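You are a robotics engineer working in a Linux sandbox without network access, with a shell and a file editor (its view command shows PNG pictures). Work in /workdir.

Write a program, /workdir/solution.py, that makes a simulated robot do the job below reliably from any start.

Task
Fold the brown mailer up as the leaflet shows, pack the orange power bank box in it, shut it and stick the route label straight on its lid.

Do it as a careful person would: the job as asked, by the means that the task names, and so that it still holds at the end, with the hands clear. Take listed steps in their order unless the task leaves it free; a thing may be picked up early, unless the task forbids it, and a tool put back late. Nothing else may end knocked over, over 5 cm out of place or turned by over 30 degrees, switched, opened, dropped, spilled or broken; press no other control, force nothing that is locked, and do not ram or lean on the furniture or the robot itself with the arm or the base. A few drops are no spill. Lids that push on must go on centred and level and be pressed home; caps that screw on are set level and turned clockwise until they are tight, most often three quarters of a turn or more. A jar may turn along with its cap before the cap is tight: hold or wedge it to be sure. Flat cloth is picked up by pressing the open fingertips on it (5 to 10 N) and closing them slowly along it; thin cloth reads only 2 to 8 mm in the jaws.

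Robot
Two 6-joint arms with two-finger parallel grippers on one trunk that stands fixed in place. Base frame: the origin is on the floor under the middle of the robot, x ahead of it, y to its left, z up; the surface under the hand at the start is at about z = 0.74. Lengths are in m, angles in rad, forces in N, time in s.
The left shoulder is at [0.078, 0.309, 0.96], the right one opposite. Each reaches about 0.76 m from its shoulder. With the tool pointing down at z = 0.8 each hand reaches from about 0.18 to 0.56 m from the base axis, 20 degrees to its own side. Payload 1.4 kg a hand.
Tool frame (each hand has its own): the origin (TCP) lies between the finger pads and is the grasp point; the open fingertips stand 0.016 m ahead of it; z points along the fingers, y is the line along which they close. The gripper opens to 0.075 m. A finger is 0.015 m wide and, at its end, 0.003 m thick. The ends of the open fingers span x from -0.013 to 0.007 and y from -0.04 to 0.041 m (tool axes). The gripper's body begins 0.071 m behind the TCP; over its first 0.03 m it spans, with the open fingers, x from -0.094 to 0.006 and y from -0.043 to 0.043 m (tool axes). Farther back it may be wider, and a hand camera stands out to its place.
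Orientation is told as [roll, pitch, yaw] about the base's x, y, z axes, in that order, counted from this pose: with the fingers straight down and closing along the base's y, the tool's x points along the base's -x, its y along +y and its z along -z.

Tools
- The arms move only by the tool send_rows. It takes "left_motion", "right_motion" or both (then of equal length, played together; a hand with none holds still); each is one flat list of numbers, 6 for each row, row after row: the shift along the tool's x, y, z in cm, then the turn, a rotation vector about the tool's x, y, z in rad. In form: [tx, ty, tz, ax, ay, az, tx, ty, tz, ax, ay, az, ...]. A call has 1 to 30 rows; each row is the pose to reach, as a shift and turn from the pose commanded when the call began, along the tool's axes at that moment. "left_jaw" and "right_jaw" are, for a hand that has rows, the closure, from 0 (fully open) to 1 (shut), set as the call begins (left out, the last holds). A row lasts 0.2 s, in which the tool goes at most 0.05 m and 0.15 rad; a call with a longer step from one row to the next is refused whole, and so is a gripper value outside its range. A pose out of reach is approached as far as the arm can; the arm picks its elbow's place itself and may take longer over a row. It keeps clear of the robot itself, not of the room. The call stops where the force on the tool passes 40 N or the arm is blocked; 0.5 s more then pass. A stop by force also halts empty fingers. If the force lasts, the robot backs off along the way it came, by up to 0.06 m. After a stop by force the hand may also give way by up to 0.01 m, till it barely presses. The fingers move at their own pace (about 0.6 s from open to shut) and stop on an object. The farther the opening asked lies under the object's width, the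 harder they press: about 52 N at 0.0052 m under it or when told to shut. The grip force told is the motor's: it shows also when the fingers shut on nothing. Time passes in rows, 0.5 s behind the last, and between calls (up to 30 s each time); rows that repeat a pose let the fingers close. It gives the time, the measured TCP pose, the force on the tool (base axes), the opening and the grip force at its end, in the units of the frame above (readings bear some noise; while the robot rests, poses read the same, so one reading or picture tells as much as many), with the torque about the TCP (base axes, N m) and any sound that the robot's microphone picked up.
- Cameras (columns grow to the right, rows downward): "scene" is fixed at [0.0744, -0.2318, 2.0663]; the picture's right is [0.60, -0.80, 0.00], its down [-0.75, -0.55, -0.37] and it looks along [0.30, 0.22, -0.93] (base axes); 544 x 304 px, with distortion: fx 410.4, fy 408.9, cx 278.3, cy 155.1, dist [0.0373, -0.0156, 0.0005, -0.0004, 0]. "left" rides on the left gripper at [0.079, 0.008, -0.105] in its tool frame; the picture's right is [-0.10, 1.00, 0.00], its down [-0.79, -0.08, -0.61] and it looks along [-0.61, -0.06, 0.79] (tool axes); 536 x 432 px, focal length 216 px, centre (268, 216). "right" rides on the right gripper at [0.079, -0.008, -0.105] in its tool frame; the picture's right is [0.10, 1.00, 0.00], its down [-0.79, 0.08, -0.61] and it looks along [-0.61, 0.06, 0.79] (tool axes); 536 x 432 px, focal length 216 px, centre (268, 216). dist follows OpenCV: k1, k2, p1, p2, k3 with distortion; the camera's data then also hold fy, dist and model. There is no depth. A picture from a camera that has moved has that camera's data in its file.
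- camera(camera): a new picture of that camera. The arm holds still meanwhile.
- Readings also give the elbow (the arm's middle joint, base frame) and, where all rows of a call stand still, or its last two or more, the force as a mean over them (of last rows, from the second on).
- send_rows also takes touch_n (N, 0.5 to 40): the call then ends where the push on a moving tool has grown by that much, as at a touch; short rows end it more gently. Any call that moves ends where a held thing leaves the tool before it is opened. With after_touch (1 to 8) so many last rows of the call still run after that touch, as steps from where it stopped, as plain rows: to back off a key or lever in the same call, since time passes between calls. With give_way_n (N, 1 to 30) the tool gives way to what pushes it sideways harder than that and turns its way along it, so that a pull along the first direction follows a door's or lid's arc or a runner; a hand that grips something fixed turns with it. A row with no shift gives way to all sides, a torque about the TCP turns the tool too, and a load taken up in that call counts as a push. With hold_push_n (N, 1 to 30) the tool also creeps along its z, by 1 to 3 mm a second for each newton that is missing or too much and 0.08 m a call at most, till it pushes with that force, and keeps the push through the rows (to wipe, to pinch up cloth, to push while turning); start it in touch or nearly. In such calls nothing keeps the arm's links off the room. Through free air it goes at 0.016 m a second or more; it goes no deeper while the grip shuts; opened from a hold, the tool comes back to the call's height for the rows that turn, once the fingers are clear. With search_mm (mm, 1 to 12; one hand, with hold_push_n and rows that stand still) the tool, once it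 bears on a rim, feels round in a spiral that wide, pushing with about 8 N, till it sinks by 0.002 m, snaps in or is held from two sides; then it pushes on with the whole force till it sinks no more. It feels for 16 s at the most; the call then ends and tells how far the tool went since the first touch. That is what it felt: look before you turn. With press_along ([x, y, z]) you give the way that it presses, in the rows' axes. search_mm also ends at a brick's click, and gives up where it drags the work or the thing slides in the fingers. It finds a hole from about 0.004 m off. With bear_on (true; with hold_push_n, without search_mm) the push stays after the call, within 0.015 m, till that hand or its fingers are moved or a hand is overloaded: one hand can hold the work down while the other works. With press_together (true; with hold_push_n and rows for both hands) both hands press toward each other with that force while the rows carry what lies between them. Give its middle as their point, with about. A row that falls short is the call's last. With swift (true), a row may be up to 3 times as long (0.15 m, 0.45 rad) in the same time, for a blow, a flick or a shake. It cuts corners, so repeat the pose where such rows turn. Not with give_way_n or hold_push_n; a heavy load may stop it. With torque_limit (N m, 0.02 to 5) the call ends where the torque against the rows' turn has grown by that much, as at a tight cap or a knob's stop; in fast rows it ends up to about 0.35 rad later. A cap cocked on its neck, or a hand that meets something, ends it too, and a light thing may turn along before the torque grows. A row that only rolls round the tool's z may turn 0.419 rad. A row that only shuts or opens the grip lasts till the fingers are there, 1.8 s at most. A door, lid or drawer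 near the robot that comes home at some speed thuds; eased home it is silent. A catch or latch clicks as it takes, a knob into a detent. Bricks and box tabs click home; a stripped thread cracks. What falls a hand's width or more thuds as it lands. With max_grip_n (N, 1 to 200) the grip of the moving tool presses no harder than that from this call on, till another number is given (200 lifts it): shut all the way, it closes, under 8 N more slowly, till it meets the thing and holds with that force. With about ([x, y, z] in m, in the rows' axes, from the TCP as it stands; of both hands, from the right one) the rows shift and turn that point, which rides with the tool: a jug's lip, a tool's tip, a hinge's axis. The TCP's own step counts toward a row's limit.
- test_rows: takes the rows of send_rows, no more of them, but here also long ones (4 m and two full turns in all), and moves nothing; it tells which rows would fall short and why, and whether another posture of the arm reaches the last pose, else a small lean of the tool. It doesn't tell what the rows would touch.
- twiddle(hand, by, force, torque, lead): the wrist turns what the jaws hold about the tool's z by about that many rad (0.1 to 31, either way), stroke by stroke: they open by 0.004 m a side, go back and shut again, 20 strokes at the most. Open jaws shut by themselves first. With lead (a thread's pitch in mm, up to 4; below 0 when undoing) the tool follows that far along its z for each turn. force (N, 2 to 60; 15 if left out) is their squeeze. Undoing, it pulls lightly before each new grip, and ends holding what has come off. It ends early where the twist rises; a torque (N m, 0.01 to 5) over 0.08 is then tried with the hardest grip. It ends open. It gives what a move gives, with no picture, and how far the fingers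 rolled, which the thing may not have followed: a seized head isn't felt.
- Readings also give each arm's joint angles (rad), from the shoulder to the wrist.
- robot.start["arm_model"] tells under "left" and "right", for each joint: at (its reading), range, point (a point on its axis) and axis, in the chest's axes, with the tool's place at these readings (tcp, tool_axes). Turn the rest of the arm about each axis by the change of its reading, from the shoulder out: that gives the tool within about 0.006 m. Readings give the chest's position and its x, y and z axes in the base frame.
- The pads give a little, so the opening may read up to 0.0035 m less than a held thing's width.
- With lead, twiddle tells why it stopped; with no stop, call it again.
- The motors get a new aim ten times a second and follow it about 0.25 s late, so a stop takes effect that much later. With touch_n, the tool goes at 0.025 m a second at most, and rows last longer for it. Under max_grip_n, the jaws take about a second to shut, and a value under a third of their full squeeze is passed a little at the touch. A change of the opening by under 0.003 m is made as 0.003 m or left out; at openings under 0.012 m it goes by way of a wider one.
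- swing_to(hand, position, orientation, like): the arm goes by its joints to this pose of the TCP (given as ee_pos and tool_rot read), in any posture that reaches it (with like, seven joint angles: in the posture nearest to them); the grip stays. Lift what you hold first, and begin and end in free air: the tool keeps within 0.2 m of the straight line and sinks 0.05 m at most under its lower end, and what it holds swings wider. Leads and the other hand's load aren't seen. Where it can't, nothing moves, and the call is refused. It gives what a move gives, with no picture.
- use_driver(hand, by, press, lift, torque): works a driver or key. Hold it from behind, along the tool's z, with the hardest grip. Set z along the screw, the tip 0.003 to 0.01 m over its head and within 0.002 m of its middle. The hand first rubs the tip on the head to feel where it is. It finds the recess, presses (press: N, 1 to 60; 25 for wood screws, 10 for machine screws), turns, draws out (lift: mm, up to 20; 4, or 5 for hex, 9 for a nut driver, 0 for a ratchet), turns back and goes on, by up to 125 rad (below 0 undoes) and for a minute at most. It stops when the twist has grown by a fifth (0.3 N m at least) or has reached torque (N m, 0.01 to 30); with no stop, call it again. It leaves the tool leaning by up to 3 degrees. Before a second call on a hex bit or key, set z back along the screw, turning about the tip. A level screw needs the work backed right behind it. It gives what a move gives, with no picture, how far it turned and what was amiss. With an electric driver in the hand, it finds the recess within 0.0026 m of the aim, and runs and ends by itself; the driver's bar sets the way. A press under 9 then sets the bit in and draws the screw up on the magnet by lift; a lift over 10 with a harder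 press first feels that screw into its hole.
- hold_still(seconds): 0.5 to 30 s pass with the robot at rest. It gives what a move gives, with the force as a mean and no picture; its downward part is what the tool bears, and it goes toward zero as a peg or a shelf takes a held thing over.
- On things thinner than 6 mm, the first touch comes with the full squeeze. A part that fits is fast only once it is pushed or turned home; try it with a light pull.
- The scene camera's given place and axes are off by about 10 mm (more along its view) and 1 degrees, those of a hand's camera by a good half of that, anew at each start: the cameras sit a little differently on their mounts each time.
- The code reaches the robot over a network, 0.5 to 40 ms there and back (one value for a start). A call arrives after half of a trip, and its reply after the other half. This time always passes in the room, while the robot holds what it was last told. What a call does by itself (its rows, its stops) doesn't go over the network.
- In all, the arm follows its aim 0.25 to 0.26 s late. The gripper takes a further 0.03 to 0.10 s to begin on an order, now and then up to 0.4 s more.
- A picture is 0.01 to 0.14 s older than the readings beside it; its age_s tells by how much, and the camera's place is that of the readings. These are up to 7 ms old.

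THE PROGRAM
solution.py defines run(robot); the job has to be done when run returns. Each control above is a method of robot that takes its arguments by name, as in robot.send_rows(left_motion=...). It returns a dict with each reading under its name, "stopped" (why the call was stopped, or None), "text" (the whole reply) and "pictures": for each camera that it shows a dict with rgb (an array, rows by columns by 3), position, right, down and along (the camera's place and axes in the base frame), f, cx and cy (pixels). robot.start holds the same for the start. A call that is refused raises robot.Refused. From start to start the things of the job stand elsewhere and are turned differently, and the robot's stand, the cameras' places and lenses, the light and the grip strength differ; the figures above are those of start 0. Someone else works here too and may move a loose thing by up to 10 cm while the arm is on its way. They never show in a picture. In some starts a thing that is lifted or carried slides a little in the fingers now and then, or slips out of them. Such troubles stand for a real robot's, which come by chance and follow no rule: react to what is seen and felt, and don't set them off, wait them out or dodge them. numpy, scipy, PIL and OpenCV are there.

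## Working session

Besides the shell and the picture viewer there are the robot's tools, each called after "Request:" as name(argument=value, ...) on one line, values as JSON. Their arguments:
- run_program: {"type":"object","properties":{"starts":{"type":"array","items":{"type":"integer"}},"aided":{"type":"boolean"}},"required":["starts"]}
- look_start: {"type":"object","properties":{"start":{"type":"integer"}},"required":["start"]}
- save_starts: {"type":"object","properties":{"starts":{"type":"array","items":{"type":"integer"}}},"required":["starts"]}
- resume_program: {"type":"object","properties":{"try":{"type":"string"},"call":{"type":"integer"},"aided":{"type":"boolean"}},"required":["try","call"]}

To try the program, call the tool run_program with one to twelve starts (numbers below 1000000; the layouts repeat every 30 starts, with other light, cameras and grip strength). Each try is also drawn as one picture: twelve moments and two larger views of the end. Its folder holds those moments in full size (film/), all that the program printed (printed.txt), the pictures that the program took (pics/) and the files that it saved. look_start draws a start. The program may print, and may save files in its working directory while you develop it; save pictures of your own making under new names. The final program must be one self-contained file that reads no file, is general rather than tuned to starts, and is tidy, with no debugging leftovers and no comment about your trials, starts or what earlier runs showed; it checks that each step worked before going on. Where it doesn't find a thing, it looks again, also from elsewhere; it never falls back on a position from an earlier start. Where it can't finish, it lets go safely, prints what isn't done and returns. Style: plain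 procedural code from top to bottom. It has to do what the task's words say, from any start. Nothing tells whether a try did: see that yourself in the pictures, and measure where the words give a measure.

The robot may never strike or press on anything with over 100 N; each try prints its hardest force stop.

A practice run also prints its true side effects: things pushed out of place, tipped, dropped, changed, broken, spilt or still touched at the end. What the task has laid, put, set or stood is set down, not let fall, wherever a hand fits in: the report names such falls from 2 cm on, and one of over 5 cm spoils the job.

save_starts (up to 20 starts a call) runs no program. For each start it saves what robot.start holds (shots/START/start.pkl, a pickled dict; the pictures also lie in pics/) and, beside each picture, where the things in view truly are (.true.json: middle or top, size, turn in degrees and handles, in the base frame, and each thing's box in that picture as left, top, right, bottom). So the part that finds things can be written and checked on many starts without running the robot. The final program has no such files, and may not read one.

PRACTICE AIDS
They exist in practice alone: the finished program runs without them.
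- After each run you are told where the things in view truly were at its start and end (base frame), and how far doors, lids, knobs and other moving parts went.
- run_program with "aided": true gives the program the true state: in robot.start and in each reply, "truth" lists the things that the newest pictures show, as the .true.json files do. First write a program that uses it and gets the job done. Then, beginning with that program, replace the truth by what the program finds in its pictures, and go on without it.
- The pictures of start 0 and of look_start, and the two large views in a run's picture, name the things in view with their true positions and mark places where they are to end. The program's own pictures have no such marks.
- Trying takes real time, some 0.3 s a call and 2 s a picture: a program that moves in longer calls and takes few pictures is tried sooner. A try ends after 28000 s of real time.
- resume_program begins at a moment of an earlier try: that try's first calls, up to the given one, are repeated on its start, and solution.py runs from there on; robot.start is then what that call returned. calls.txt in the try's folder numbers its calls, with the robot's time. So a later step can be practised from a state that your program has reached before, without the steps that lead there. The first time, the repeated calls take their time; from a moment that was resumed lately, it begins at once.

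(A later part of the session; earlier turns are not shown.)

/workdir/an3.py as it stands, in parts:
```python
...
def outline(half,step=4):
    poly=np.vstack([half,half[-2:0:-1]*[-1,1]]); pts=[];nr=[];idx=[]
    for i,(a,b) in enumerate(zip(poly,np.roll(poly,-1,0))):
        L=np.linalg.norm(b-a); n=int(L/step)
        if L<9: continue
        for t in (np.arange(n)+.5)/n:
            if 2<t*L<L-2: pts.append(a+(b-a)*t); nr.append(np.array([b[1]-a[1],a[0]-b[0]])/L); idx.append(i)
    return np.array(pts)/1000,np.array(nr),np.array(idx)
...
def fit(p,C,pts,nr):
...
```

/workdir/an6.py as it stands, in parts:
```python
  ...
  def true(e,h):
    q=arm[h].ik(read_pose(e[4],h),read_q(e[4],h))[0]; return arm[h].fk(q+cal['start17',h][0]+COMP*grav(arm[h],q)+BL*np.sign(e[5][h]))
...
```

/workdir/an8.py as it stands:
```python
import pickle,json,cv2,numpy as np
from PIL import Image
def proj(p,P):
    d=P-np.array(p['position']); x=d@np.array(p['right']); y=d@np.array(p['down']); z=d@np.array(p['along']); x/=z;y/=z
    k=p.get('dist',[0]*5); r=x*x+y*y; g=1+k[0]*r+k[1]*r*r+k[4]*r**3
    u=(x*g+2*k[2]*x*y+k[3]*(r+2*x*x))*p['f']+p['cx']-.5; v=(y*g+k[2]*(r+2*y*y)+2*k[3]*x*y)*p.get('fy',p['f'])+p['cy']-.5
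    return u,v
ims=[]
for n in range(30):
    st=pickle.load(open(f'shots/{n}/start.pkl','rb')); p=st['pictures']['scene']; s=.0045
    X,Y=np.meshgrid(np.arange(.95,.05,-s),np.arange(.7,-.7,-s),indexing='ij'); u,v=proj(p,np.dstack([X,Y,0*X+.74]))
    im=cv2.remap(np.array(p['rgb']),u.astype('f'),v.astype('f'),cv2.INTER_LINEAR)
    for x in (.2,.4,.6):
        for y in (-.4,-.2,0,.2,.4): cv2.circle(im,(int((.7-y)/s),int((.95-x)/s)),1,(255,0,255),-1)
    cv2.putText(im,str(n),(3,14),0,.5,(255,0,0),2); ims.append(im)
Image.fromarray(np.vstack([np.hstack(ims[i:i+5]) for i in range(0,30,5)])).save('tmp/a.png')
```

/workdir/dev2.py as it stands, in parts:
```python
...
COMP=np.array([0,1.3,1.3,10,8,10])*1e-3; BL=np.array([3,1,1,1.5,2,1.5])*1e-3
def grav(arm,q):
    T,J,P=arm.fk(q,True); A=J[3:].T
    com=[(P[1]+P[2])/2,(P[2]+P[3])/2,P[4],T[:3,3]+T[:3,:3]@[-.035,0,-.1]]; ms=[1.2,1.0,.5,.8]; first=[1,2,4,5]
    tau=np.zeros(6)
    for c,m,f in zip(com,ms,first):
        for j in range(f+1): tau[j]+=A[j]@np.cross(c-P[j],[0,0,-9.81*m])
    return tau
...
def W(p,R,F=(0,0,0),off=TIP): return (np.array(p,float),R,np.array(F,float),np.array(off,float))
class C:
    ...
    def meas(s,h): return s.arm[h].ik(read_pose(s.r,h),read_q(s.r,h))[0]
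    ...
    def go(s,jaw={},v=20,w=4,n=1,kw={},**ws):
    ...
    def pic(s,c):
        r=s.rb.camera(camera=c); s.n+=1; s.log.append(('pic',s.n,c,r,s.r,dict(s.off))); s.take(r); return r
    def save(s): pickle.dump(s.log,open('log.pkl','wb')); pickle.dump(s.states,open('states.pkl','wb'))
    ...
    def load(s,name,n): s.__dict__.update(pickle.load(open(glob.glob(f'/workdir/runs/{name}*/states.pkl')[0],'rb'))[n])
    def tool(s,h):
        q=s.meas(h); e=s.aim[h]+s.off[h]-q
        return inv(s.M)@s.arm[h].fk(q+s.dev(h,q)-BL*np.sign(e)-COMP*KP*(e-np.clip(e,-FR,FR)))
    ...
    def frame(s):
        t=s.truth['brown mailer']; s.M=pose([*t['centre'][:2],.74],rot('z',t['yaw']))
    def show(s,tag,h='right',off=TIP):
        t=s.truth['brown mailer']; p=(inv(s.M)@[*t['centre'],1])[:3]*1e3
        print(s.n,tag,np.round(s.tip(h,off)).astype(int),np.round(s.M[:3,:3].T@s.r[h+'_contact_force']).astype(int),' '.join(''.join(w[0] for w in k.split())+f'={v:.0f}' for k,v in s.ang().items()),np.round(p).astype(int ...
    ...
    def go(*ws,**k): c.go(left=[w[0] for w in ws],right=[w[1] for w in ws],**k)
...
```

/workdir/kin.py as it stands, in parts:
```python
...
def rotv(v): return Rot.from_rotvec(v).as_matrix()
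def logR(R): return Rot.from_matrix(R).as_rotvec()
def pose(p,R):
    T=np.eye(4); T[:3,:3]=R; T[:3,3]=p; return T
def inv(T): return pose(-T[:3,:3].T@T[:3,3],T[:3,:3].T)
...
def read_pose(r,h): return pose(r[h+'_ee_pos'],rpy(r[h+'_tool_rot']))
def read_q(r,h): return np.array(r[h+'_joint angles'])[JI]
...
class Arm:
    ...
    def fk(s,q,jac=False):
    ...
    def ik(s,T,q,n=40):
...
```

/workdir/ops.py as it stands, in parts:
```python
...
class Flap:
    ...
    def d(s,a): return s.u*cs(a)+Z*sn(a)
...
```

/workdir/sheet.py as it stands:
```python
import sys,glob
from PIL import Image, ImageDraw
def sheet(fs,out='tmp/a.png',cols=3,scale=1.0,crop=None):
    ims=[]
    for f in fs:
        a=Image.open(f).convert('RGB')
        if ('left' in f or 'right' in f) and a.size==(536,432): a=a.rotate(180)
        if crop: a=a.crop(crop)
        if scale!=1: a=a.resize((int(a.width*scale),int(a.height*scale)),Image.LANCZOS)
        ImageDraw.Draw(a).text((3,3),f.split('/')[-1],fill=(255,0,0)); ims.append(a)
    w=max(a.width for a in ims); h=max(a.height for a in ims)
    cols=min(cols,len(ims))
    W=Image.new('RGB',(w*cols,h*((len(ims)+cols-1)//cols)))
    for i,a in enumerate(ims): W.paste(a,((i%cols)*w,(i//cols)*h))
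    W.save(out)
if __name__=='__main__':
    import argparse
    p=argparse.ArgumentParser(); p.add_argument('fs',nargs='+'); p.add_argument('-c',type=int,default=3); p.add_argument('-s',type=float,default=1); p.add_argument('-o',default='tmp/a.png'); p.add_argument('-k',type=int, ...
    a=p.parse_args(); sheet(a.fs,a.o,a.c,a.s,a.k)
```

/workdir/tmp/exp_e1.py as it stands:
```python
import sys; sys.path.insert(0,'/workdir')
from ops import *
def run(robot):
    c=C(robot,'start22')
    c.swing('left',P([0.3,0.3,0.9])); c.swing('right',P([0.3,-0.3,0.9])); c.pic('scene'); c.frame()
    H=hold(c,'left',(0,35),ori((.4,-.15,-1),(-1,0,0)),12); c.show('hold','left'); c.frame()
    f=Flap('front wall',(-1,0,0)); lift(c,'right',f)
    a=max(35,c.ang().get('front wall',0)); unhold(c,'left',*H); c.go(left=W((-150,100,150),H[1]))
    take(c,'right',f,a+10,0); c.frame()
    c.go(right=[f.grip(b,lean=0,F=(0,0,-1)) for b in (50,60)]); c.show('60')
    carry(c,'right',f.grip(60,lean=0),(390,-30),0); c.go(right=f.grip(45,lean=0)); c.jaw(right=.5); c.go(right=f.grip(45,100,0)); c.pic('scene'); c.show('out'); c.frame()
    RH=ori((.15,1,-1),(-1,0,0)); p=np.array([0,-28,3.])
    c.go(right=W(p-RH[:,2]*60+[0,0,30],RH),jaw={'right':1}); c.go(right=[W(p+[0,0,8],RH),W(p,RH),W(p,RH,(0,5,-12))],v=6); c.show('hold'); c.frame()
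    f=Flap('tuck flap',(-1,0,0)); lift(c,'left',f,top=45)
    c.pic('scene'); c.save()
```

```bash
cd /workdir; cp solution.py tmp/exp_e1.py; cat > solution.py <<'E'
import sys; sys.path.insert(0,'/workdir')
from ops import *
def run(robot):
    c=C(robot,res=('031',5)); c.frame(); h='right'
    f=Flap('front wall',(-1,0,0),-25); L=f.L
    R=f.R(68,0); off=np.array([0,38*np.sign(R[:,1]@f.u),16.])
    A=lambda s,z,fs=0,fz=0: W(f.o+f.u*s+Z*(z-1.5),R,f.u*fs+Z*fz,off)
    c.go(right=A(L+18,30),jaw={h:0})
    for a in [(L+13,8),(L+13,0),(L+13,-5),(L+13,-10),(L+5,-10),(L-3,-10),(L-11,-10),(L-19,-10),(L-27,-10)]:
        c.go(right=A(*a),v=4); print(a,end=' '); c.show('',h,off); q=c.meas(h); print('    lag',np.round((c.aim[h]+c.off[h]-q)*1e3), np.round(np.degrees(logR(c.tool(h)[:3,:3]@R.T)),1))
        if a[0] in (L+5,L-19): c.pic(h)
    for a in (15,30,45): c.go(right=W(f.o+f.d(a)*(L-27),R,off=off),v=4); c.show('up',h,off)
    c.save()
E
python dry.py 22 031 5
```

```text
dry end t=17
```

Request:
resume_program(try="031_start22", call=5, aided=true)

```text
start 22: the program ran to its end; ended at 27 s after 15 calls; force stops 0; side effects: post box is still touched; picture: runs/032_start22/film.png
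truly, at the start (base frame, m): brown mailer middle [0.358, -0.009, 0.741], turned -56.0 degrees; orange power bank box middle [0.404, 0.321, 0.755], turned 10.0 degrees; brown mailer inside top [0.361, -0.006, 0.743], turned -56.0 degrees; route label middle [0.483, -0.341, 0.815], turned -88.0 degrees; brown mailer left wall top middle [0.274, 0.117, 0.741], turned to -0.0 degrees (shut 90.0, open 0.0); brown mailer left outer wall middle [0.293, 0.09, 0.741], turned to -0.0 degrees (shut 90.0, open 0.0); brown mailer left back ear middle [0.365, 0.125, 0.741], turned to 0.0 degrees (shut 90.0, open 0.0); brown mailer left inner wall middle [0.257, 0.144, 0.741], turned to -0.0 degrees (shut 90.0, open 0.0); brown mailer left front ear middle [0.232, 0.037, 0.741], turned to -0.0 degrees (shut 90.0, open 0.0); brown mailer left lid wing middle [0.437, 0.162, 0.741], turned to 0.0 degrees (shut 90.0, open 0.0); brown mailer back wall middle [0.426, 0.036, 0.741], turned to -0.0 degrees (shut 90.0, open 0.0); brown mailer front wall middle [0.291, -0.053, 0.741], turned to 0.0 degrees (shut 90.0, open 0.0); brown mailer lid middle [0.492, 0.08, 0.741], turned to -0.0 degrees (shut 90.0, open 0.0); brown mailer tuck flap middle [0.555, 0.122, 0.741], turned to -0.0 degrees (shut 90.0, open 0.0); brown mailer right back ear middle [0.484, -0.054, 0.741], turned to 0.0 degrees (shut 90.0, open 0.0); brown mailer right outer wall middle [0.423, -0.107, 0.741], turned to -0.0 degrees (shut 90.0, open 0.0)
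truly, at the end (base frame, m): brown mailer middle [0.358, -0.009, 0.741], turned -56.0 degrees; orange power bank box middle [0.404, 0.321, 0.755], turned 10.0 degrees; brown mailer inside top [0.361, -0.006, 0.743], turned -56.0 degrees; route label middle [0.483, -0.341, 0.815], turned -88.0 degrees; brown mailer back wall middle [0.426, 0.036, 0.741], turned to 0.0 degrees (shut 90.0, open 0.0); brown mailer front wall middle [0.291, -0.053, 0.742], turned to -0.0 degrees (shut 90.0, open 0.0); brown mailer right back ear middle [0.484, -0.054, 0.741], turned to 0.0 degrees (shut 90.0, open 0.0); brown mailer right front ear middle [0.351, -0.142, 0.741], turned to 0.0 degrees (shut 90.0, open 0.0); brown mailer right outer wall middle [0.423, -0.107, 0.741], turned to 0.0 degrees (shut 90.0, open 0.0); brown mailer lid middle [0.492, 0.08, 0.741], turned to -0.0 degrees (shut 90.0, open 0.0); brown mailer right wall top middle [0.442, -0.134, 0.742], turned to -0.0 degrees (shut 90.0, open 0.0); brown mailer left back ear middle [0.365, 0.125, 0.741], turned to 0.0 degrees (shut 90.0, open 0.0); brown mailer right lid wing middle [0.546, -0.002, 0.741], turned to 0.0 degrees (shut 90.0, open 0.0); brown mailer left front ear middle [0.232, 0.037, 0.742], turned to -0.0 degrees (shut 90.0, open 0.0); brown mailer left outer wall middle [0.293, 0.09, 0.742], turned to 0.0 degrees (shut 90.0, open 0.0); brown mailer right inner wall middle [0.459, -0.161, 0.742], turned to -0.0 degrees (shut 90.0, open 0.0)
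truly, parts that move: brown mailer left wall top turns from 90 (shut) to 0 (open) degrees: -0 at the start, -0 to -0 on the way, -0 at the end; brown mailer left outer wall turns from 90 (shut) to 0 (open) degrees: -0 at the start, -0 to -0 on the way, 0 at the end; brown mailer left back ear turns from 90 (shut) to 0 (open) degrees: 0 at the start, 0 to 0 on the way, 0 at the end; brown mailer left inner wall turns from 90 (shut) to 0 (open) degrees: -0 at the start, -0 to -0 on the way, -0 at the end; brown mailer left front ear turns from 90 (shut) to 0 (open) degrees: -0 at the start, -0 to -0 on the way, -0 at the end; brown mailer left lid wing turns from 90 (shut) to 0 (open) degrees: 0 at the start, 0 to 0 on the way, 0 at the end; brown mailer back wall turns from 90 (shut) to 0 (open) degrees: -0 at the start, -0 to -0 on the way, 0 at the end; brown mailer front wall turns from 90 (shut) to 0 (open) degrees: 0 at the start, 0 to 0 on the way, -0 at the end
(72.7, 8) 7  [  26 -127    5] [2 0 3]  [0 0 1] -56.0 0
    lag [ 11.  12.   6. -13.  20.  19.] [-0.4 -0.   0. ]
(72.7, 0) 8  [  25 -127    2] [ 3 -2 13]  [0 0 1] -56.0 0
    lag [ 10.  33.  11. -37.  20.  19.] [-0.3 -0.   0. ]
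(72.7, -5) 9  [  25 -127    3] [ 4 -6 25]  [0 0 1] -56.0 0
    lag [ 10.  56.  12. -59.  20.  19.] [-0.2 -0.   0. ]
(72.7, -10) 10  [  26 -128    2] [ 5 -9 31]  [0 0 1] -56.0 0
    lag [ 12.  73.  16. -87.  22.  20.] [-0.7  0.   0. ]
(64.7, -10) 11  [  24 -127    3] [  2 -14  28]  [0 0 1] -56.0 0
    lag [ -1.  76. -14. -84.  38. -12.] [-2.5  0.9  0.2]
(56.7, -10) 13  [  24 -127    3] [  2 -13  29]  [0 0 1] -56.0 0
    lag [  -1.   78.  -11. -119.   42.   -7.] [-4.3  1.   0.6]
(48.7, -10) 14  [  23 -128    3] [  3 -14  30]  [0 0 1] -56.0 0
    lag [  -2.   82.  -13. -149.   44.   -6.] [-6.1  1.1  0.7]
(40.7, -10) 15  [  23 -128    3] [  2 -15  32]  [0 0 1] -56.0 0
    lag [  -2.   84.  -13. -179.   46.   -1.] [-7.9  1.1  1. ]
(32.7, -10) 17  [  23 -129    3] [  2 -14  32]  [0 0 1] -56.0 0
    lag [  -0.   84.  -17. -204.   50.    6.] [-9.5  1.2  1.5]
18 up [ 29 -89  10] [ 0  1 -3]  [0 0 1] -56.0 0
19 up [ 32 -78  18] [ 1 -2 -5]  [0 0 1] -56.0 0
20 up [ 29 -73  25] [ 0  0 -5]  [0 0 1] -56.0 0
```

```bash
cd /workdir
cat > solution.py <<'E'
import sys; sys.path.insert(0,'/workdir')
from ops import *
def run(robot):
    c=C(robot,res=('031',5)); c.frame(); h='right'
    f=Flap('front wall',(-1,0,0),-25); L=f.L
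    for t,z0 in [(0,1),(0,-2),(7,1),(7,-2),(14,1),(-5,-2)]:
        R=f.R(90-t,0); off=np.array([0,2*np.sign(R[:,1]@f.u)*-1,16.])
        A=lambda s,z,fs=0,fz=0: W(f.o+f.u*s+Z*(z-1.5),R,f.u*fs+Z*fz,off)
        c.go(right=A(L+15,25),jaw={h:1}); c.go(right=[A(L+10,8),A(L+7,z0)],v=4); c.show(f'{t} {z0} down',h,off)
        c.go(right=A(L-8,z0),v=4); c.show('   push1',h,off)
        c.go(right=A(L-25,z0),v=4); c.show('   push2',h,off)
        c.go(right=A(L-25,z0+8),v=2); c.show('   up1',h,off)
        c.go(right=A(L-25,z0+16),v=3); c.show('   up2',h,off)
    c.save()
E
python dry.py 22 031 5
```

```text
dry end t=53
```

Request:
resume_program(try="031_start22", call=5, aided=true)

```text
start 22: the program ran to its end; ended at 64 s after 36 calls; force stops 0; side effects: post box is still touched; picture: runs/033_start22/film.png
truly, at the start (base frame, m): brown mailer middle [0.358, -0.009, 0.741], turned -56.0 degrees; orange power bank box middle [0.404, 0.321, 0.755], turned 10.0 degrees; brown mailer inside top [0.361, -0.006, 0.743], turned -56.0 degrees; route label middle [0.483, -0.341, 0.815], turned -88.0 degrees; brown mailer left wall top middle [0.274, 0.117, 0.741], turned to -0.0 degrees (shut 90.0, open 0.0); brown mailer left outer wall middle [0.293, 0.09, 0.741], turned to -0.0 degrees (shut 90.0, open 0.0); brown mailer left back ear middle [0.365, 0.125, 0.741], turned to 0.0 degrees (shut 90.0, open 0.0); brown mailer left inner wall middle [0.257, 0.144, 0.741], turned to -0.0 degrees (shut 90.0, open 0.0); brown mailer left front ear middle [0.232, 0.037, 0.741], turned to -0.0 degrees (shut 90.0, open 0.0); brown mailer left lid wing middle [0.437, 0.162, 0.741], turned to 0.0 degrees (shut 90.0, open 0.0); brown mailer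 back wall middle [0.426, 0.036, 0.741], turned to -0.0 degrees (shut 90.0, open 0.0); brown mailer front wall middle [0.291, -0.053, 0.741], turned to 0.0 degrees (shut 90.0, open 0.0); brown mailer lid middle [0.492, 0.08, 0.741], turned to -0.0 degrees (shut 90.0, open 0.0); brown mailer tuck flap middle [0.555, 0.122, 0.741], turned to -0.0 degrees (shut 90.0, open 0.0); brown mailer right back ear middle [0.484, -0.054, 0.741], turned to 0.0 degrees (shut 90.0, open 0.0); brown mailer right outer wall middle [0.423, -0.107, 0.741], turned to -0.0 degrees (shut 90.0, open 0.0)
truly, at the end (base frame, m): brown mailer middle [0.358, -0.008, 0.741], turned -56.0 degrees; orange power bank box middle [0.404, 0.321, 0.755], turned 10.0 degrees; brown mailer inside top [0.362, -0.006, 0.743], turned -56.0 degrees; route label middle [0.483, -0.341, 0.815], turned -88.0 degrees; brown mailer front wall middle [0.291, -0.053, 0.742], turned to 0.9 degrees (shut 90.0, open 0.0); brown mailer back wall middle [0.426, 0.036, 0.741], turned to 0.0 degrees (shut 90.0, open 0.0); brown mailer right front ear middle [0.352, -0.142, 0.742], turned to -0.0 degrees (shut 90.0, open 0.0); brown mailer right back ear middle [0.484, -0.054, 0.742], turned to 0.0 degrees (shut 90.0, open 0.0); brown mailer right outer wall middle [0.424, -0.107, 0.742], turned to 0.0 degrees (shut 90.0, open 0.0); brown mailer lid middle [0.492, 0.08, 0.742], turned to 0.0 degrees (shut 90.0, open 0.0); brown mailer right wall top middle [0.442, -0.134, 0.742], turned to -0.0 degrees (shut 90.0, open 0.0); brown mailer left front ear middle [0.232, 0.037, 0.742], turned to -0.0 degrees (shut 90.0, open 0.0); brown mailer left back ear middle [0.365, 0.125, 0.742], turned to 0.0 degrees (shut 90.0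, open 0.0); brown mailer right lid wing middle [0.547, -0.001, 0.742], turned to -0.0 degrees (shut 90.0, open 0.0); brown mailer left outer wall middle [0.293, 0.09, 0.742], turned to 0.0 degrees (shut 90.0, open 0.0); brown mailer right inner wall middle [0.46, -0.161, 0.742], turned to -0.0 degrees (shut 90.0, open 0.0)
truly, parts that move: brown mailer left wall top turns from 90 (shut) to 0 (open) degrees: -0 at the start, -0 to -0 on the way, -0 at the end; brown mailer left outer wall turns from 90 (shut) to 0 (open) degrees: -0 at the start, -0 to -0 on the way, 0 at the end; brown mailer left back ear turns from 90 (shut) to 0 (open) degrees: 0 at the start, 0 to 0 on the way, 0 at the end; brown mailer left inner wall turns from 90 (shut) to 0 (open) degrees: -0 at the start, -0 to -0 on the way, -0 at the end; brown mailer left front ear turns from 90 (shut) to 0 (open) degrees: -0 at the start, -0 to -0 on the way, -0 at the end; brown mailer left lid wing turns from 90 (shut) to 0 (open) degrees: 0 at the start, 0 to 0 on the way, 0 at the end; brown mailer back wall turns from 90 (shut) to 0 (open) degrees: -0 at the start, -0 to -0 on the way, 0 at the end; brown mailer front wall turns from 90 (shut) to 0 (open) degrees: 0 at the start, 0 to 3.6 on the way, 0.9 at the end
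7 0 1 down [  23 -115    1] [ 2 -5  2]  [0 0 1] -56.0 0
8    push1 [  22 -101    3] [ 1 -5  2]  [0 0 1] -56.0 0
9    push2 [  22 -100    1] [ 1 -7  3]  [0 0 1] -56.0 0
10    up1 [ 22 -94   8] [ 1  0 -4]  [0 0 1] -56.0 0
11    up2 [ 21 -85  17] [ 1 -1 -4]  [0 0 1] -56.0 0
13 0 -2 down [  21 -116    1] [ 2 -5  6]  [0 0 1] -56.0 0
14    push1 [  19 -116    1] [ 1 -7  7]  [0 0 1] -56.0 0
15    push2 [  20 -117    1] [  1 -10   6]  [0 0 1] -56.0 0
16    up1 [ 18 -99   4] [ 0  1 -6] fw=4 [-1  1  1] -56.0 0
17    up2 [ 18 -89  14] [ 0  0 -5]  [-1  1  1] -56.0 0
19 7 1 down [  24 -116    1] [ 2 -6  4]  [0 0 1] -56.0 0
20    push1 [  22 -116    1] [ 2 -8  8]  [0 0 1] -56.0 0
21    push2 [  22 -117    1] [ 1 -9 12]  [0 0 1] -56.0 0
22    up1 [ 22 -95   8] [ 0  0 -4]  [0 0 1] -56.0 0
23    up2 [ 21 -85  19] [ 0  0 -4]  [0 0 1] -56.0 0
25 7 -2 down [  25 -118    2] [ 1 -7  9]  [0 0 1] -56.0 0
26    push1 [  25 -119    1] [ 1 -8 10]  [0 0 1] -56.0 0
27    push2 [  23 -120    1] [  1 -11  15]  [0 0 1] -56.0 0
28    up1 [ 24 -98   4] [-1  0 -5]  [-1  1  1] -56.0 0
29    up2 [ 21 -88  14] [ 0  0 -5]  [-1  1  1] -56.0 0
31 14 1 down [  26 -117    2] [ 2 -7  9]  [-1  1  1] -56.0 0
32    push1 [  25 -117    2] [-1 -9 12]  [-1  1  1] -56.0 0
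33    push2 [  25 -118    2] [  0 -11  17]  [-1  1  1] -56.0 0
34    up1 [ 27 -92   8] [ 0  0 -4]  [-1  1  1] -56.0 0
35    up2 [ 27 -83  17] [ 0  0 -5]  [-1  1  1] -56.0 0
37 -5 -2 down [  24 -116    1] [-1 -6  5]  [-1  1  1] -56.0 0
38    push1 [  24 -116    1] [-1 -7  4]  [-1  1  1] -56.0 0
39    push2 [ 24 -99   1] [-1 -7  3]  [-1  1  1] -56.0 0
40    up1 [ 23 -99   3] [-1 -1 -4] fw=2 [-1  1  1] -56.0 0
41    up2 [ 24 -89  14] [-1  0 -4]  [-1  1  1] -56.0 0
```

```bash
cd /workdir; ls runs/032_start22/pics runs/033_start22/film; python sheet.py runs/032_start22/pics/*right.png -c 2
```

```text
runs/032_start22/pics:
015_right.json
015_right.png
019_right.json
019_right.png

runs/033_start22/film:
00_0s.png
01_6s.png
02_13s.png
03_20s.png
04_25s.png
05_30s.png
06_37s.png
07_42s.png
08_47s.png
09_54s.png
10_60s.png
11_64s.png
```

View /workdir/tmp/a.png

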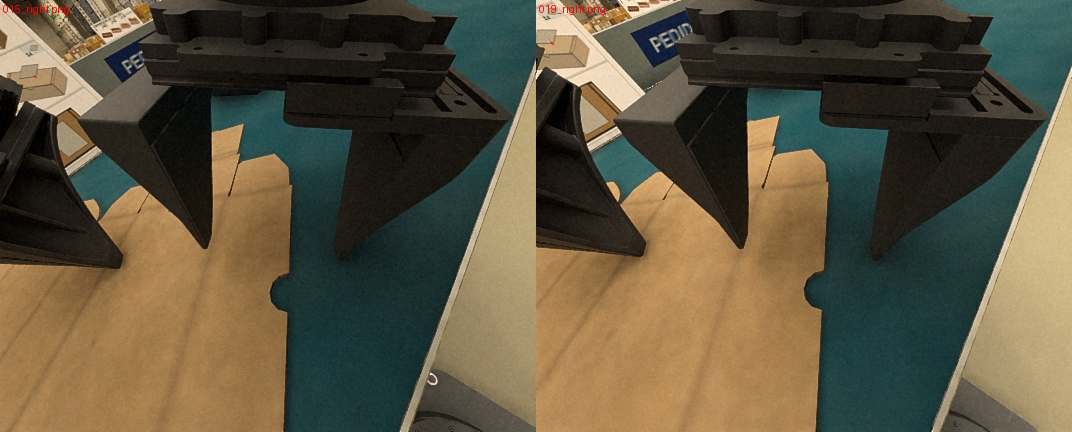

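```bash
cd /workdir; cat an3.py an4.py an5.py an6.py; python -c "
import numpy as np; print(np.round(np.load('half.npy'),1).tolist())"
```

```text
import pickle,cv2,sys
from kin import *
from scipy.ndimage import map_coordinates
from scipy.optimize import least_squares
half=np.array([(0,-110.5),(85,-110.5),(113,-109),(133,-97),(133,-58),(129,-54),(148,-53),(149,-49),(212,-46),(212,46),(149,49),(148,53),(129,54),(133,58),(133,97),(113,109),(84,112),(105,122),(118,139),(127,158),(127,186),(78,204),(77,210),(72,211),(72,245),(67,258),(54,263),(0,263)],float)
if len(sys.argv)>1: half=np.load('half.npy')
def outline(half,step=4):
    poly=np.vstack([half,half[-2:0:-1]*[-1,1]]); pts=[];nr=[];idx=[]
    for i,(a,b) in enumerate(zip(poly,np.roll(poly,-1,0))):
        L=np.linalg.norm(b-a); n=int(L/step)
        if L<9: continue
        for t in (np.arange(n)+.5)/n:
            if 2<t*L<L-2: pts.append(a+(b-a)*t); nr.append(np.array([b[1]-a[1],a[0]-b[0]])/L); idx.append(i)
    return np.array(pts)/1000,np.array(nr),np.array(idx)
def cam(p): return pose(p['position'],np.array([p['right'],p['down'],p['along']]).T)
def proj(C,p,X):
    c=(X-C[:3,3])@C[:3,:3]; return c[:,:2]/c[:,2:]*p['f']+[p['cx']-.5,p['cy']-.5],c[:,2]
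def fit(p,C,pts,nr):
    im=p['rgb'].astype('f4')
    for rng in [24,20,14,10,6,4,3,3]:
        facing=((C[:2,3]-pts)*nr).sum(1)>0
        X=np.c_[pts,np.where(facing,0.0,0.003)]; u,z=proj(C,p,X)
        t=proj(C,p,X+1e-4*np.c_[-nr[:,1],nr[:,0],0*z])[0]-u; t/=np.linalg.norm(t,axis=1)[:,None]; n=np.c_[t[:,1],-t[:,0]]
        o=proj(C,p,X+1e-4*np.c_[nr,0*z])[0]-u; n*=np.sign((o*n).sum(1))[:,None]
        s=np.arange(-rng-3,rng+3.01,.5); S=u[:,None]+n[:,None]*s[:,None]
        col=np.stack([map_coordinates(im[...,k],[S[...,1],S[...,0]],order=1) for k in range(3)],-1)
        f=col[...,0]-col[...,1]*.8; g=f[:,4:-8]-f[:,8:-4]; k=g[:,1:-1].argmax(1)+1; i=np.arange(len(k))
        a,b,c=g[i,k-1],g[i,k],g[i,k+1]; d=s[k+6]+.25*np.clip((a-c)/(a-2*b+c-1e-6),-1,1)
        ci,co=col[i,k],col[i,k+12]
        ok=(z>.02)&(ci[:,0]>ci[:,2]*1.3)&(ci[:,0]>70)&(co[:,1]>co[:,0]*1.3)&(S.min((1,2))>0)&(S[...,0].max(1)<535)&(S[...,1].max(1)<431)
        m=u+n*d[:,None]
        def res(x): return ((proj(C@pose(x[:3],rotv(x[3:])),p,X[ok])[0]-m[ok])*n[ok]).sum(1)
        r=least_squares(res,np.zeros(6),loss='cauchy',f_scale=rng/6); C=C@pose(r.x[:3],rotv(r.x[3:]))
    return C,ok.sum(),np.median(np.abs(r.fun)),(X[ok],n[ok],m[ok],np.where(ok)[0])
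if __name__=='__main__':
    pts,nr,idx=outline(half); out={}
    X,Y=np.meshgrid(np.arange(-10,230,.25),np.arange(275,-120,-.25)); acc=np.zeros(X.shape+(3,)); wt=np.zeros(X.shape)
    for run in ['006_start17','006_start22']:
        log=pickle.load(open(f'runs/{run}/log.pkl','rb')); T={t['name']:t for e in log if e[0]=='pic' for t in e[3]['truth']}
        m=T['brown mailer']; M=pose(m['centre'][:2]+[0.74],rotv([0,0,np.radians(m['yaw'])])); out[run]=[]
        for e in log:
            if e[0]!='pic' or e[2]=='scene': continue
            p=e[3]['pictures'][e[2]]; C0=inv(M)@cam(p); C,n,r,obs=fit(p,C0,pts,nr); D=inv(C0)@C
            out[run].append(dict(h=e[2],C=M@C,C0=M@C0,n=n,r=r,rd=e[4],off=e[5],obs=obs,M=M,p={k:v for k,v in p.items() if k!='rgb'}))
            if len(out[run])%4==0:print(e[1],e[2],n,'%.2f'%r,np.round(D[:3,3]*1000,1),np.round(np.degrees(logR(D[:3,:3])),2))
            if n>120 and r<.5:
              for sg in (1,-1):
                W=np.c_[sg*X.ravel()/1e3,Y.ravel()/1e3,0*X.ravel()+.003]; u,z=proj(C,p,W); u=u.reshape(X.shape+(2,)).astype('f4')
                I=cv2.remap(p['rgb'],u[...,0],u[...,1],cv2.INTER_CUBIC).astype(float); d=W-C[:3,3]; dist=np.linalg.norm(d,axis=1)
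                w=((-d[:,2]/dist)**4/z**2).reshape(X.shape)*(cv2.erode((I[...,1]>55).astype('u1'),np.ones((1,1)))>0)*(z>0).reshape(X.shape); acc+=I*w[...,None]; wt+=w
    pickle.dump(out,open('tmp/fits.pkl','wb'))
    I=(acc/(wt[...,None]+1e-9)).astype('u1')[...,::-1].copy()
    for x in range(0,230,20): cv2.line(I,(int((x+10)*4),0),(int((x+10)*4),1580),(255,255,255),1); cv2.putText(I,str(x),(int((x+10)*4)+2,12),0,.45,(0,0,255))
    for y in range(-120,275,20): cv2.line(I,(0,int((275-y)*4)),(960,int((275-y)*4)),(255,255,255),1); cv2.putText(I,str(y),(925,int((275-y)*4)-2),0,.45,(0,0,255))
    cv2.imwrite('tmp/a.png',I)
import pickle
from kin import *
from scipy.optimize import least_squares
F=pickle.load(open('tmp/fits.pkl','rb'))
np.set_printoptions(precision=1,suppress=True,linewidth=220)
def grav(arm,q):
    T,J,P=arm.fk(q,True); A=J[3:].T
    com=[(P[1]+P[2])/2,(P[2]+P[3])/2,P[4],T[:3,3]+T[:3,:3]@[-.035,0,-.1]]; ms=[1.2,1.0,.5,.8]; first=[1,2,4,5]
    tau=np.zeros(6)
    for c,m,f in zip(com,ms,first):
        for j in range(f+1): tau[j]+=A[j]@np.cross(c-P[j],[0,0,-9.81*m])
    return tau
for run in F:
    st=pickle.load(open(f'runs/{run}/log.pkl','rb'))[0][1]
    for h in ['left','right']:
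        arm=Arm(st,h); D=[d for d in F[run] if d['h']==h and d['n']>120 and d['r']<.4]
        Q=[];Mn=[]
        for d in D:
            T=read_pose(d['rd'],h); Mn.append(inv(T)@d['C0'])
        M0=pose(np.mean([m[:3,3] for m in Mn],0),Rot.from_matrix([m[:3,:3] for m in Mn]).mean().as_matrix())
        Q=[arm.ik(d['C0']@inv(M0),read_q(d['rd'],h))[0] for d in D]; G=[grav(arm,q) for q in Q]; S=[np.sign(d['off'][h]) for d in D]
        def res(x,mode):
            M=M0@pose(x[:3],rotv(x[3:6])); r=[]
            for d,q,g,s in zip(D,Q,G,S):
                dq=x[6:12]+(x[12:18]*g if mode>0 else 0)+(x[18:24]*s if mode in(2,4) else 0)+(x[24:30]*np.tanh(g/.03) if mode>2 else 0)
                E=inv(d['C'])@arm.fk(q+dq)@M; r+=list(E[:3,3]*1e3)+list(logR(E[:3,:3])*300)
            return np.r_[r,x*10]
        print(run,h,len(D))
        for mode in range(5):
            r=least_squares(res,np.zeros(30),args=(mode,),loss='soft_l1'); e=r.fun[:-30].reshape(-1,6)
            print(' ',mode,'rms',e.std(0),*(r.x.reshape(5,6)*1e3 if mode in (0,4) else []))
import pickle
from kin import *
from scipy.optimize import least_squares
exec(open('an4.py').read().split('for run in F')[0])
for run in F:
    st=pickle.load(open(f'runs/{run}/log.pkl','rb'))[0][1]
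    for h in ['left','right']:
        arm=Arm(st,h); D=[d for d in F[run] if d['h']==h and d['n']>120 and d['r']<.4]
        Mn=[inv(read_pose(d['rd'],h))@d['C0'] for d in D]
        M0=pose(np.mean([m[:3,3] for m in Mn],0),Rot.from_matrix([m[:3,:3] for m in Mn]).mean().as_matrix())
        Q=[arm.ik(d['C0']@inv(M0),read_q(d['rd'],h))[0] for d in D]; G=[grav(arm,q) for q in Q]; S=[np.sign(d['off'][h]) for d in D]
        def res(x,mode,full=False):
            M=M0@pose(x[:3],rotv(x[3:6])); r=[]; B=D[0]['M']@pose([x[30],x[31],x[33]*(mode&8>0)],rotv([x[34]*(mode&8>0),x[35]*(mode&8>0),x[32]]))@inv(D[0]['M'])
            for d,q,g,s in zip(D,Q,G,S):
                dq=x[6:12]+(x[12:18]*g if mode&1 else 0)+(x[18:24]*s if mode&2 else 0)+(x[24:30]*np.tanh(g/.03) if mode&4 else 0)
                E=inv(B@d['C'])@arm.fk(q+dq)@M; r+=list(E[:3,3]*1e3)+list(logR(E[:3,:3])*300)
            return np.r_[r,x*10]
        print(run,h,len(D))
        for mode in [0,1,2,3,7,8,15]:
            r=least_squares(res,np.zeros(36),args=(mode,),loss='soft_l1'); e=r.fun[:-36].reshape(-1,6)
            print(' ',mode,'rms',e.std(0),*(r.x.reshape(6,6)*1e3 if mode in (3,15) else []))
import pickle,cv2
from kin import *
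from scipy.optimize import least_squares
from scipy.ndimage import map_coordinates
exec(open('an4.py').read().split('for run in F')[0])
np.set_printoptions(precision=2)
COMP=np.array([0,1.3,1.3,10,8,10])*1e-3; BL=-np.array([3,1,1,1.5,2,1.5])*1e-3
def tips(ims):
    g=np.max([im.astype('f4').max(2) for im in ims],0); g=cv2.resize(g,None,fx=4,fy=4,interpolation=cv2.INTER_CUBIC)
    dark=np.median(g[1300:1500,900:1250]); m=(g<dark+0.4*(np.median(g[:600])-dark)).astype('u1')
    n,lab=cv2.connectedComponents(m); m=lab==lab[1700,1072]; out=[]
    v,u=np.nonzero(m); mid=np.mean(u[v>1650])
    for side in (u<mid,u>=mid):
        uu,vv=u[side],v[side]; k=vv<vv.min()+8; out.append([(uu[k].mean()+.5)/4,vv.min()/4])
    return np.array(out),g
if __name__=='__main__':
  cal={}; vis=[]
  for run in F:
    log=pickle.load(open(f'runs/{run}/log.pkl','rb')); st=log[0][1]
    for h in ['left','right']:
        tp,g=tips([e[3]['pictures'][h]['rgb'] for e in log if e[0]=='pic' and e[2]==h])
        for t in tp: vis.append(g[int(t[1]*4)-30:int(t[1]*4)+150,int(t[0]*4)-90:int(t[0]*4)+90])
        arm=Arm(st,h); D=[d for d in F[run] if d['h']==h and d['n']>120 and d['r']<.4]
        Mn=[inv(read_pose(d['rd'],h))@d['C0'] for d in D]
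        M0=pose(np.mean([m[:3,3] for m in Mn],0),Rot.from_matrix([m[:3,:3] for m in Mn]).mean().as_matrix())
        Q=[arm.ik(d['C0']@inv(M0),read_q(d['rd'],h))[0] for d in D]; G=[grav(arm,q) for q in Q]; S=[np.sign(d['off'][h]) for d in D]
        def tip3(M):
            ray=np.c_[(tp-[268,216])/215.7,[1,1]]@M[:3,:3].T; return M[:3,3]+ray*((0.016-M[2,3])/ray[:,2:])
        def res(x):
            M=M0@pose(x[:3],rotv(x[3:6])); r=[]; B=D[0]['M']@pose([x[12],x[13],0],rotv([0,0,x[14]]))@inv(D[0]['M'])
            for d,q,g,s in zip(D,Q,G,S):
                E=inv(B@d['C'])@arm.fk(q+x[6:12]+COMP*g+BL*s)@M; r+=list(E[:3,3]*1e3)+list(logR(E[:3,:3])*300)
            return np.r_[r,x*10,x[12:14]*3e3,x[14]*200,tip3(M)[:,1].sum()*1e4]
        r=least_squares(res,np.zeros(15),loss='soft_l1'); M=M0@pose(r.x[:3],rotv(r.x[3:6])); cal[run[4:],h]=(r.x[6:12],M)
        print(run,h,tp.ravel(),tip3(M).ravel()*1e3,r.x*1e3,M0[:3,3])
  pickle.dump(cal,open('tmp/cal.pkl','wb'))
  log=pickle.load(open('runs/007_start17/log.pkl','rb')); st=log[0][1]; arm={h:Arm(st,h) for h in ['left','right']}; out=[]
  def true(e,h):
    q=arm[h].ik(read_pose(e[4],h),read_q(e[4],h))[0]; return arm[h].fk(q+cal['start17',h][0]+COMP*grav(arm[h],q)+BL*np.sign(e[5][h]))
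  pics=[e for e in log if e[0]=='pic' and e[2]=='left']
  for k,plane in [(6,'xz'),(16,'xz'),(3,'yz'),(18,'yz')]:
    e=pics[k]; C=true(e,'left')@cal['start17','left'][1]; T=true(e,'right')
    A,Z=np.meshgrid(np.arange(-110,20,1/3) if plane=='xz' else np.arange(-65,65,1/3),np.arange(-110,30,1/3))
    W=np.stack([A,0*A+(40 if k==6 else 0),Z] if plane=='xz' else [0*A+5,A,Z],-1)/1e3; E=inv(C)@T; c=W@E[:3,:3].T+E[:3,3]
    I=cv2.remap(e[3]['pictures']['left']['rgb'],(c[...,0]/c[...,2]*215.7+267.5).astype('f4'),(c[...,1]/c[...,2]*215.7+215.5).astype('f4'),cv2.INTER_CUBIC)
    I=(255*(I/255.)**.6).astype('u1')[...,::-1].copy()
    for a in range(-100,70,20): x=int((a-A[0,0])*3); cv2.line(I,(x,0),(x,420),(0,0,255) if a==0 else (255,255,255),1)
    for z in range(-100,30,20): y=int((z+110)*3); cv2.line(I,(0,y),(390,y),(0,0,255) if z==0 else (255,255,255),1)
    out.append(I)
  V=cv2.cvtColor(np.hstack(vis).clip(0,255).astype('u1'),cv2.COLOR_GRAY2BGR); V=np.pad(V,((0,0),(0,1560-V.shape[1]),(0,0)))
  cv2.imwrite('tmp/a.png',np.vstack([np.hstack(out),V]))
[[0.0, -100.5], [7.5, -103.5], [11.0, -111.2], [85.0, -111.2], [85.0, -108.8], [107.5, -108.0], [132.3, -93.5], [132.3, -59.0], [128.0, -54.8], [128.0, -53.3], [147.6, -53.3], [147.6, -49.3], [210.8, -46.3], [210.8, -10.0], [213.8, -8.0], [213.8, 8.0], [210.8, 10.0], [210.8, 46.3], [147.6, 49.3], [147.6, 53.3], [128.0, 53.3], [128.0, 54.8], [132.3, 59.0], [132.3, 93.5], [107.5, 108.0], [85.5, 108.8], [85.0, 114.5], [94.5, 118.8], [103.0, 124.8], [112.0, 134.0], [120.0, 145.0], [126.7, 156.0], [126.7, 186.5], [77.5, 204.0], [77.5, 211.0], [72.3, 211.0], [72.3, 243.0], [69.5, 253.0], [61.5, 261.0], [50.0, 264.3], [0.0, 264.3]]
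```

```bash
cd /workdir; cat > an11.py <<'E'
import sys; sys.argv=sys.argv[:1]
from an3 import *
from dev2 import grav,COMP,BL
np.set_printoptions(precision=2)
half=np.load('half.npy'); pts,nr,idx=outline(half)
cal=pickle.load(open('tmp/cal.pkl','rb')); dq,Mc=cal['start22','right']; print(dq*1e3,Mc[:3,3]*1e3)
log=pickle.load(open('runs/032_start22/log.pkl','rb')); st=pickle.load(open('runs/031_start22/log.pkl','rb'))[0][1]; arm=Arm(st,'right')
M=pose([.358,-.009,.74],rotv([0,0,np.radians(-56)]))
for e in log:
    if e[0]=='pic':
        p=e[3]['pictures']['right']; q=arm.ik(read_pose(e[4],'right'),read_q(e[4],'right'))[0]; Tm=inv(M)@arm.fk(q+dq+COMP*grav(arm,q))
        C,n,r,obs=fit(p,Tm@Mc,pts,nr); T=C@inv(Mc); print(q,n,r,'model',(Tm@[0,.038,.016,1])[:3]*1e3,(Tm@[0,-.038,.016,1])[:3]*1e3,'seen',(T@[0,.038,.016,1])[:3]*1e3,(T@[0,-.038,.016,1])[:3]*1e3,np.degrees(logR(T[:3,:3]@Tm[:3,:3].T)), 'raw',(inv(M)@arm.fk(q)@[0,.038,.016,1])[:3]*1e3)
F=pickle.load(open('tmp/fits.pkl','rb'))
Q=np.array([read_q(d['rd'],'right') for d in F['006_start22'] if d['h']=='right']); print(Q.min(0),Q.max(0))
E
python an11.py
```

```text
[ 10.75 -17.87  -2.1  -66.73 -27.57 -43.98] [ 67.14  -4.47 -96.39]
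[0.59 0.33 2.52 0.02 1.59 1.63] 103 0.16928530363079336 model [ 25.87 -54.58  26.82] [  25.62 -126.14    1.23] seen [ 25.7  -68.15  25.96] [  23.9  -139.66    0.28] [ 0.08  0.58 -1.04] raw [ 36.38 -67.54  16.08]
[0.59 0.38 2.41 0.16 1.58 1.62] 97 0.11228489508323072 model [ 24.06 -51.42  20.7 ] [  24.75 -124.91    1.34] seen [ 25.11 -65.86  19.01] [  24.34 -139.37   -0.29] [-0.05  0.38 -1.04] raw [ 34.55 -65.11  11.04]
[ 0.33 -0.43  0.72 -0.38  0.77 -1.19] [1.   1.18 2.43 1.24 2.13 1.21]
```

```bash
cd /workdir; cat >> an11.py <<'E'
from scipy.optimize import least_squares
D=[d for d in F['006_start22'] if d['h']=='right' and d['n']>120 and d['r']<.4]
obs=[(arm.ik(read_pose(d['rd'],'right'),read_q(d['rd'],'right'))[0],d['C'],np.sign(d['off']['right'])) for d in D]
print(D[0]['M'][:3,3],M[:3,3])
for q,C,s in obs:
    E=inv(C)@arm.fk(q+dq+COMP*grav(arm,q)-BL*s)@Mc; print(q,E[:3,3]*1e3,np.degrees(logR(E[:3,:3])))
st6=pickle.load(open('runs/006_start22/log.pkl','rb'))[0][1]; a6=Arm(st6,'right'); print(a6.pt-arm.pt,a6.T-arm.T,st6['right_ee_pos'],st['right_ee_pos'])
E
python an11.py | tail -32
```

```text
[ 0.36 -0.01  0.74] [ 0.36 -0.01  0.74]
[0.46 0.46 1.32 1.25 1.38 0.82] [4.05 6.66 6.39] [ 0.55  1.17 -1.28]
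[ 0.41  0.94  1.15  0.79  0.98 -0.23] [-2.79  4.14  7.9 ] [0.65 0.45 0.19]
[0.67 0.63 1.33 1.11 1.59 0.64] [0.43 7.58 6.33] [-0.03  1.67 -0.93]
[ 0.84  0.56  1.62  0.48  1.54 -0.22] [-6.64  1.3   4.15] [0.17 1.03 0.01]
[ 0.52  1.01  0.98  1.08  0.91 -0.1 ] [-1.95  7.36  8.01] [ 0.44  0.52 -0.76]
[ 0.55  0.24  1.89  0.46  1.22 -0.21] [-1.83  2.29  7.53] [ 0.36  0.46 -0.02]
[ 0.5   0.79  1.1   1.13  1.02 -0.86] [-12.98   2.19   4.99] [ 0.02  1.11 -0.42]
[ 0.35  0.17  1.92  0.58  1.12 -0.85] [-9.69 -3.54  7.1 ] [-0.38  1.35  0.19]
[ 0.44 -0.02  2.26  0.23  1.34 -0.32] [-6.81 -1.54  7.43] [ 0.02  1.35 -0.25]
[ 0.83  0.33  1.44  1.15  1.58 -0.39] [-11.68   1.63   4.28] [-0.78  0.88 -0.82]
[ 0.51  1.18  0.72  1.01  0.92 -0.24] [-5.06  6.2   9.84] [ 0.62  0.88 -0.2 ]
[ 0.33  0.93  1.18  1.2   0.77 -1.19] [-12.17   1.64   3.98] [0.01 1.01 0.07]
[ 0.56  0.34  2.22 -0.05  1.36  0.25] [-2.6   2.17  7.66] [ 0.4   1.34 -0.35]
[ 0.56  0.38  2.36 -0.38  1.28  0.57] [-2.41  2.22  7.01] [ 0.93  0.85 -0.48]
[0.46 0.19 2.21 0.06 1.33 0.22] [-1.77  1.37 10.1 ] [-0.03  0.95  0.09]
[1.   0.63 1.45 0.93 2.13 1.03] [3.38 3.91 6.52] [-0.44  1.37 -0.29]
[ 0.56 -0.09  2.35  0.4   1.63  0.99] [3.33 2.55 9.84] [ 0.63  0.86 -0.82]
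[0.4  0.51 1.34 1.14 1.41 0.4 ] [2.16 8.12 9.72] [ 0.03  0.91 -0.88]
[ 0.38 -0.15  2.43  0.26  1.08  0.38] [-1.82  4.18 10.53] [ 0.92  0.78 -0.24]
[0.63 0.97 0.86 1.13 1.26 0.09] [-0.92  7.51  8.27] [ 0.02  0.84 -0.59]
[0.6  0.7  1.2  1.07 1.83 1.21] [ 5.6  -0.48  2.95] [-0.4   1.83 -1.07]
[ 0.55 -0.43  2.4   0.61  1.47  0.71] [1.13 4.11 9.95] [ 0.81  0.71 -0.63]
[[0. 0. 0.]
 [0. 0. 0.]
 [0. 0. 0.]
 [0. 0. 0.]
 [0. 0. 0.]
 [0. 0. 0.]] [[0. 0. 0. 0.]
 [0. 0. 0. 0.]
 [0. 0. 0. 0.]
 [0. 0. 0. 0.]] [0.32, -0.528, 0.9563] [0.32, -0.528, 0.9563]
```

```bash
cd /workdir
python - <<'E'
import pickle
from kin import *
for n in (0,22):
  st=pickle.load(open(f'shots/{n}/start.pkl','rb'))
  print(st['chest position'],st['chest axes'])
  for h in ('left','right'):
    a=Arm(st,h); T,J,P=a.fk(np.array([0,0,0,0,np.pi/2,0]),True); print(h); print(np.c_[P,J[3:].T]); print(T[:3])
    if n: break
print(st.keys()); print({k:v for k,v in st['pictures']['left'].items() if k!='rgb'}); print(a.rng)
E
```

```text
[0.0001, -0.0, 0.9599] [[1.0, -0.0002, 0.0], [0.0002, 1.0, 0.0], [0.0, 0.0, 1.0]]
left
[[ 0.06    0.3     0.9191  0.      0.     -1.    ]
 [ 0.08    0.3     0.96    0.      1.      0.    ]
 [ 0.08    0.3     1.224   0.      1.      0.    ]
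 [ 0.02    0.3     1.4691  0.      1.     -0.    ]
 [-0.0195  0.3     1.5431 -1.     -0.      0.    ]
 [ 0.02    0.3     1.5785 -0.      0.     -1.    ]]
[[ 1.      0.0001  0.      0.064 ]
 [-0.0001  1.      0.      0.3   ]
 [-0.     -0.      1.      1.7094]]
right
[[ 0.06   -0.3     0.9191  0.      0.      1.    ]
 [ 0.08   -0.3     0.96   -0.0001  1.      0.    ]
 [ 0.08   -0.3     1.224  -0.0001  1.      0.    ]
 [ 0.02   -0.3     1.469  -0.0001  1.      0.    ]
 [-0.0195 -0.3     1.543   1.      0.     -0.0001]
 [ 0.0201 -0.3     1.5783  0.0002  0.0001  1.    ]]
[[ 1.     -0.0001  0.0001  0.064 ]
 [ 0.0001  1.      0.0001 -0.2999]
 [-0.0001 -0.0001  1.      1.7093]]
[-0.0, -0.0001, 0.96] [[1.0, 0.0, 0.0], [0.0, 1.0, 0.0], [0.0, 0.0, 1.0]]
left
[[ 0.06    0.3     0.9191  0.      0.     -1.    ]
 [ 0.08    0.3     0.96    0.0001  1.      0.    ]
 [ 0.08    0.2999  1.224   0.0001  1.      0.    ]
 [ 0.02    0.3     1.4691  0.0001  1.     -0.    ]
 [-0.0195  0.3     1.5431 -1.      0.0001  0.0001]
 [ 0.0201  0.3     1.5784 -0.0001  0.     -1.    ]]
[[ 1.      0.      0.0001  0.0641]
 [-0.      1.     -0.      0.3   ]
 [-0.0001  0.      1.      1.7093]]
dict_keys(['stopped', 'text', 't', 'left_ee_pos', 'left_tool_rot', 'left_contact_force', 'left_wrist_torque', 'left_finger_gap', 'left_finger_force', 'left_joint angles', 'left_elbow', 'right_ee_pos', 'right_tool_rot', 'right_contact_force', 'right_wrist_torque', 'right_finger_gap', 'right_finger_force', 'right_joint angles', 'right_elbow', 'chest position', 'chest axes', 'pictures', 'arm_model'])
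{'position': array([0.2317, 0.1313, 1.0579]), 'right': array([ 0.1137,  0.9934, -0.0115]), 'down': array([ 0.7781, -0.0819,  0.6228]), 'along': array([ 0.6178, -0.0797, -0.7823]), 'f': 215.7, 'cx': 268.0, 'cy': 216.0, 'age_s': 0.015}
[[-2.5831  3.0194]
 [-1.5359  2.0595]
 [ 0.0349  3.0543]
 [-1.5359  1.5359]
 [ 0.0349  3.1067]
 [-2.0595  2.0595]]
```

```bash
cd /workdir; cat > an12.py <<'E'
import pickle,json,cv2,numpy as np
exec(open('an8.py').read().split('ims=[]')[0])
np.set_printoptions(precision=2,suppress=True,linewidth=200)
rows={k:[] for k in ('card','teal','bank','grip','hteal')}
for n in range(30):
    st=pickle.load(open(f'shots/{n}/start.pkl','rb')); p=st['pictures']['scene']; d={t['name']:t for t in json.load(open(f'shots/{n}/pics/000_scene.true.json'))['things']}
    im=np.array(p['rgb']).astype(float)
    t=(im[...,1]>1.4*im[...,0])&(im[...,2]<1.4*im[...,1]); rows['teal'].append(np.median(im[t],0))
    for k,nm,r in (('card','brown mailer',.08),('bank','orange power bank box',.03)):
        if nm not in d: continue
        P=np.array(d[nm]['centre'])+np.random.uniform(-r,r,(400,3))*[1,1,0]; u,v=proj(p,P); c=im[v.astype(int).clip(0,303),u.astype(int).clip(0,543)]; c=c[(c[:,0]>1.25*c[:,2])&(c[:,0]>90)]
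        if len(c)>50: rows[k].append(np.median(c,0))
    for h in ('left','right'):
        im=np.array(st['pictures'][h]['rgb']).astype(float); rows['grip'].append(im[340:400,230:300].mean((0,1)))
        t=(im[...,1]>1.4*im[...,0])&(im[...,2]<1.4*im[...,1])&(im[...,1]>25)
        if t.sum()>5000: rows['hteal'].append(np.median(im[t],0))
for k,v in rows.items():
    v=np.array(v); f=np.c_[v[:,1],np.log(v[:,0]/v[:,1]),np.log(v[:,2]/v[:,1])]; print(k,len(v),f.min(0),np.median(f,0),f.max(0))
E
python an12.py; python an8.py
```

```text
card 30 [125.     0.14  -0.54] [173.5    0.19  -0.49] [201.     0.24  -0.39]
teal 30 [83.   -0.78 -0.12] [104.5   -0.69  -0.05] [128.    -0.6    0.05]
bank 27 [105.     0.13  -1.  ] [147.     0.46  -0.7 ] [198.     0.61  -0.24]
grip 60 [28.15 -0.35 -0.31] [41.03  0.05 -0.23] [95.78  0.14 -0.11]
hteal 60 [76.   -0.88 -0.12] [102.    -0.69  -0.05] [135.    -0.58   0.02]
```

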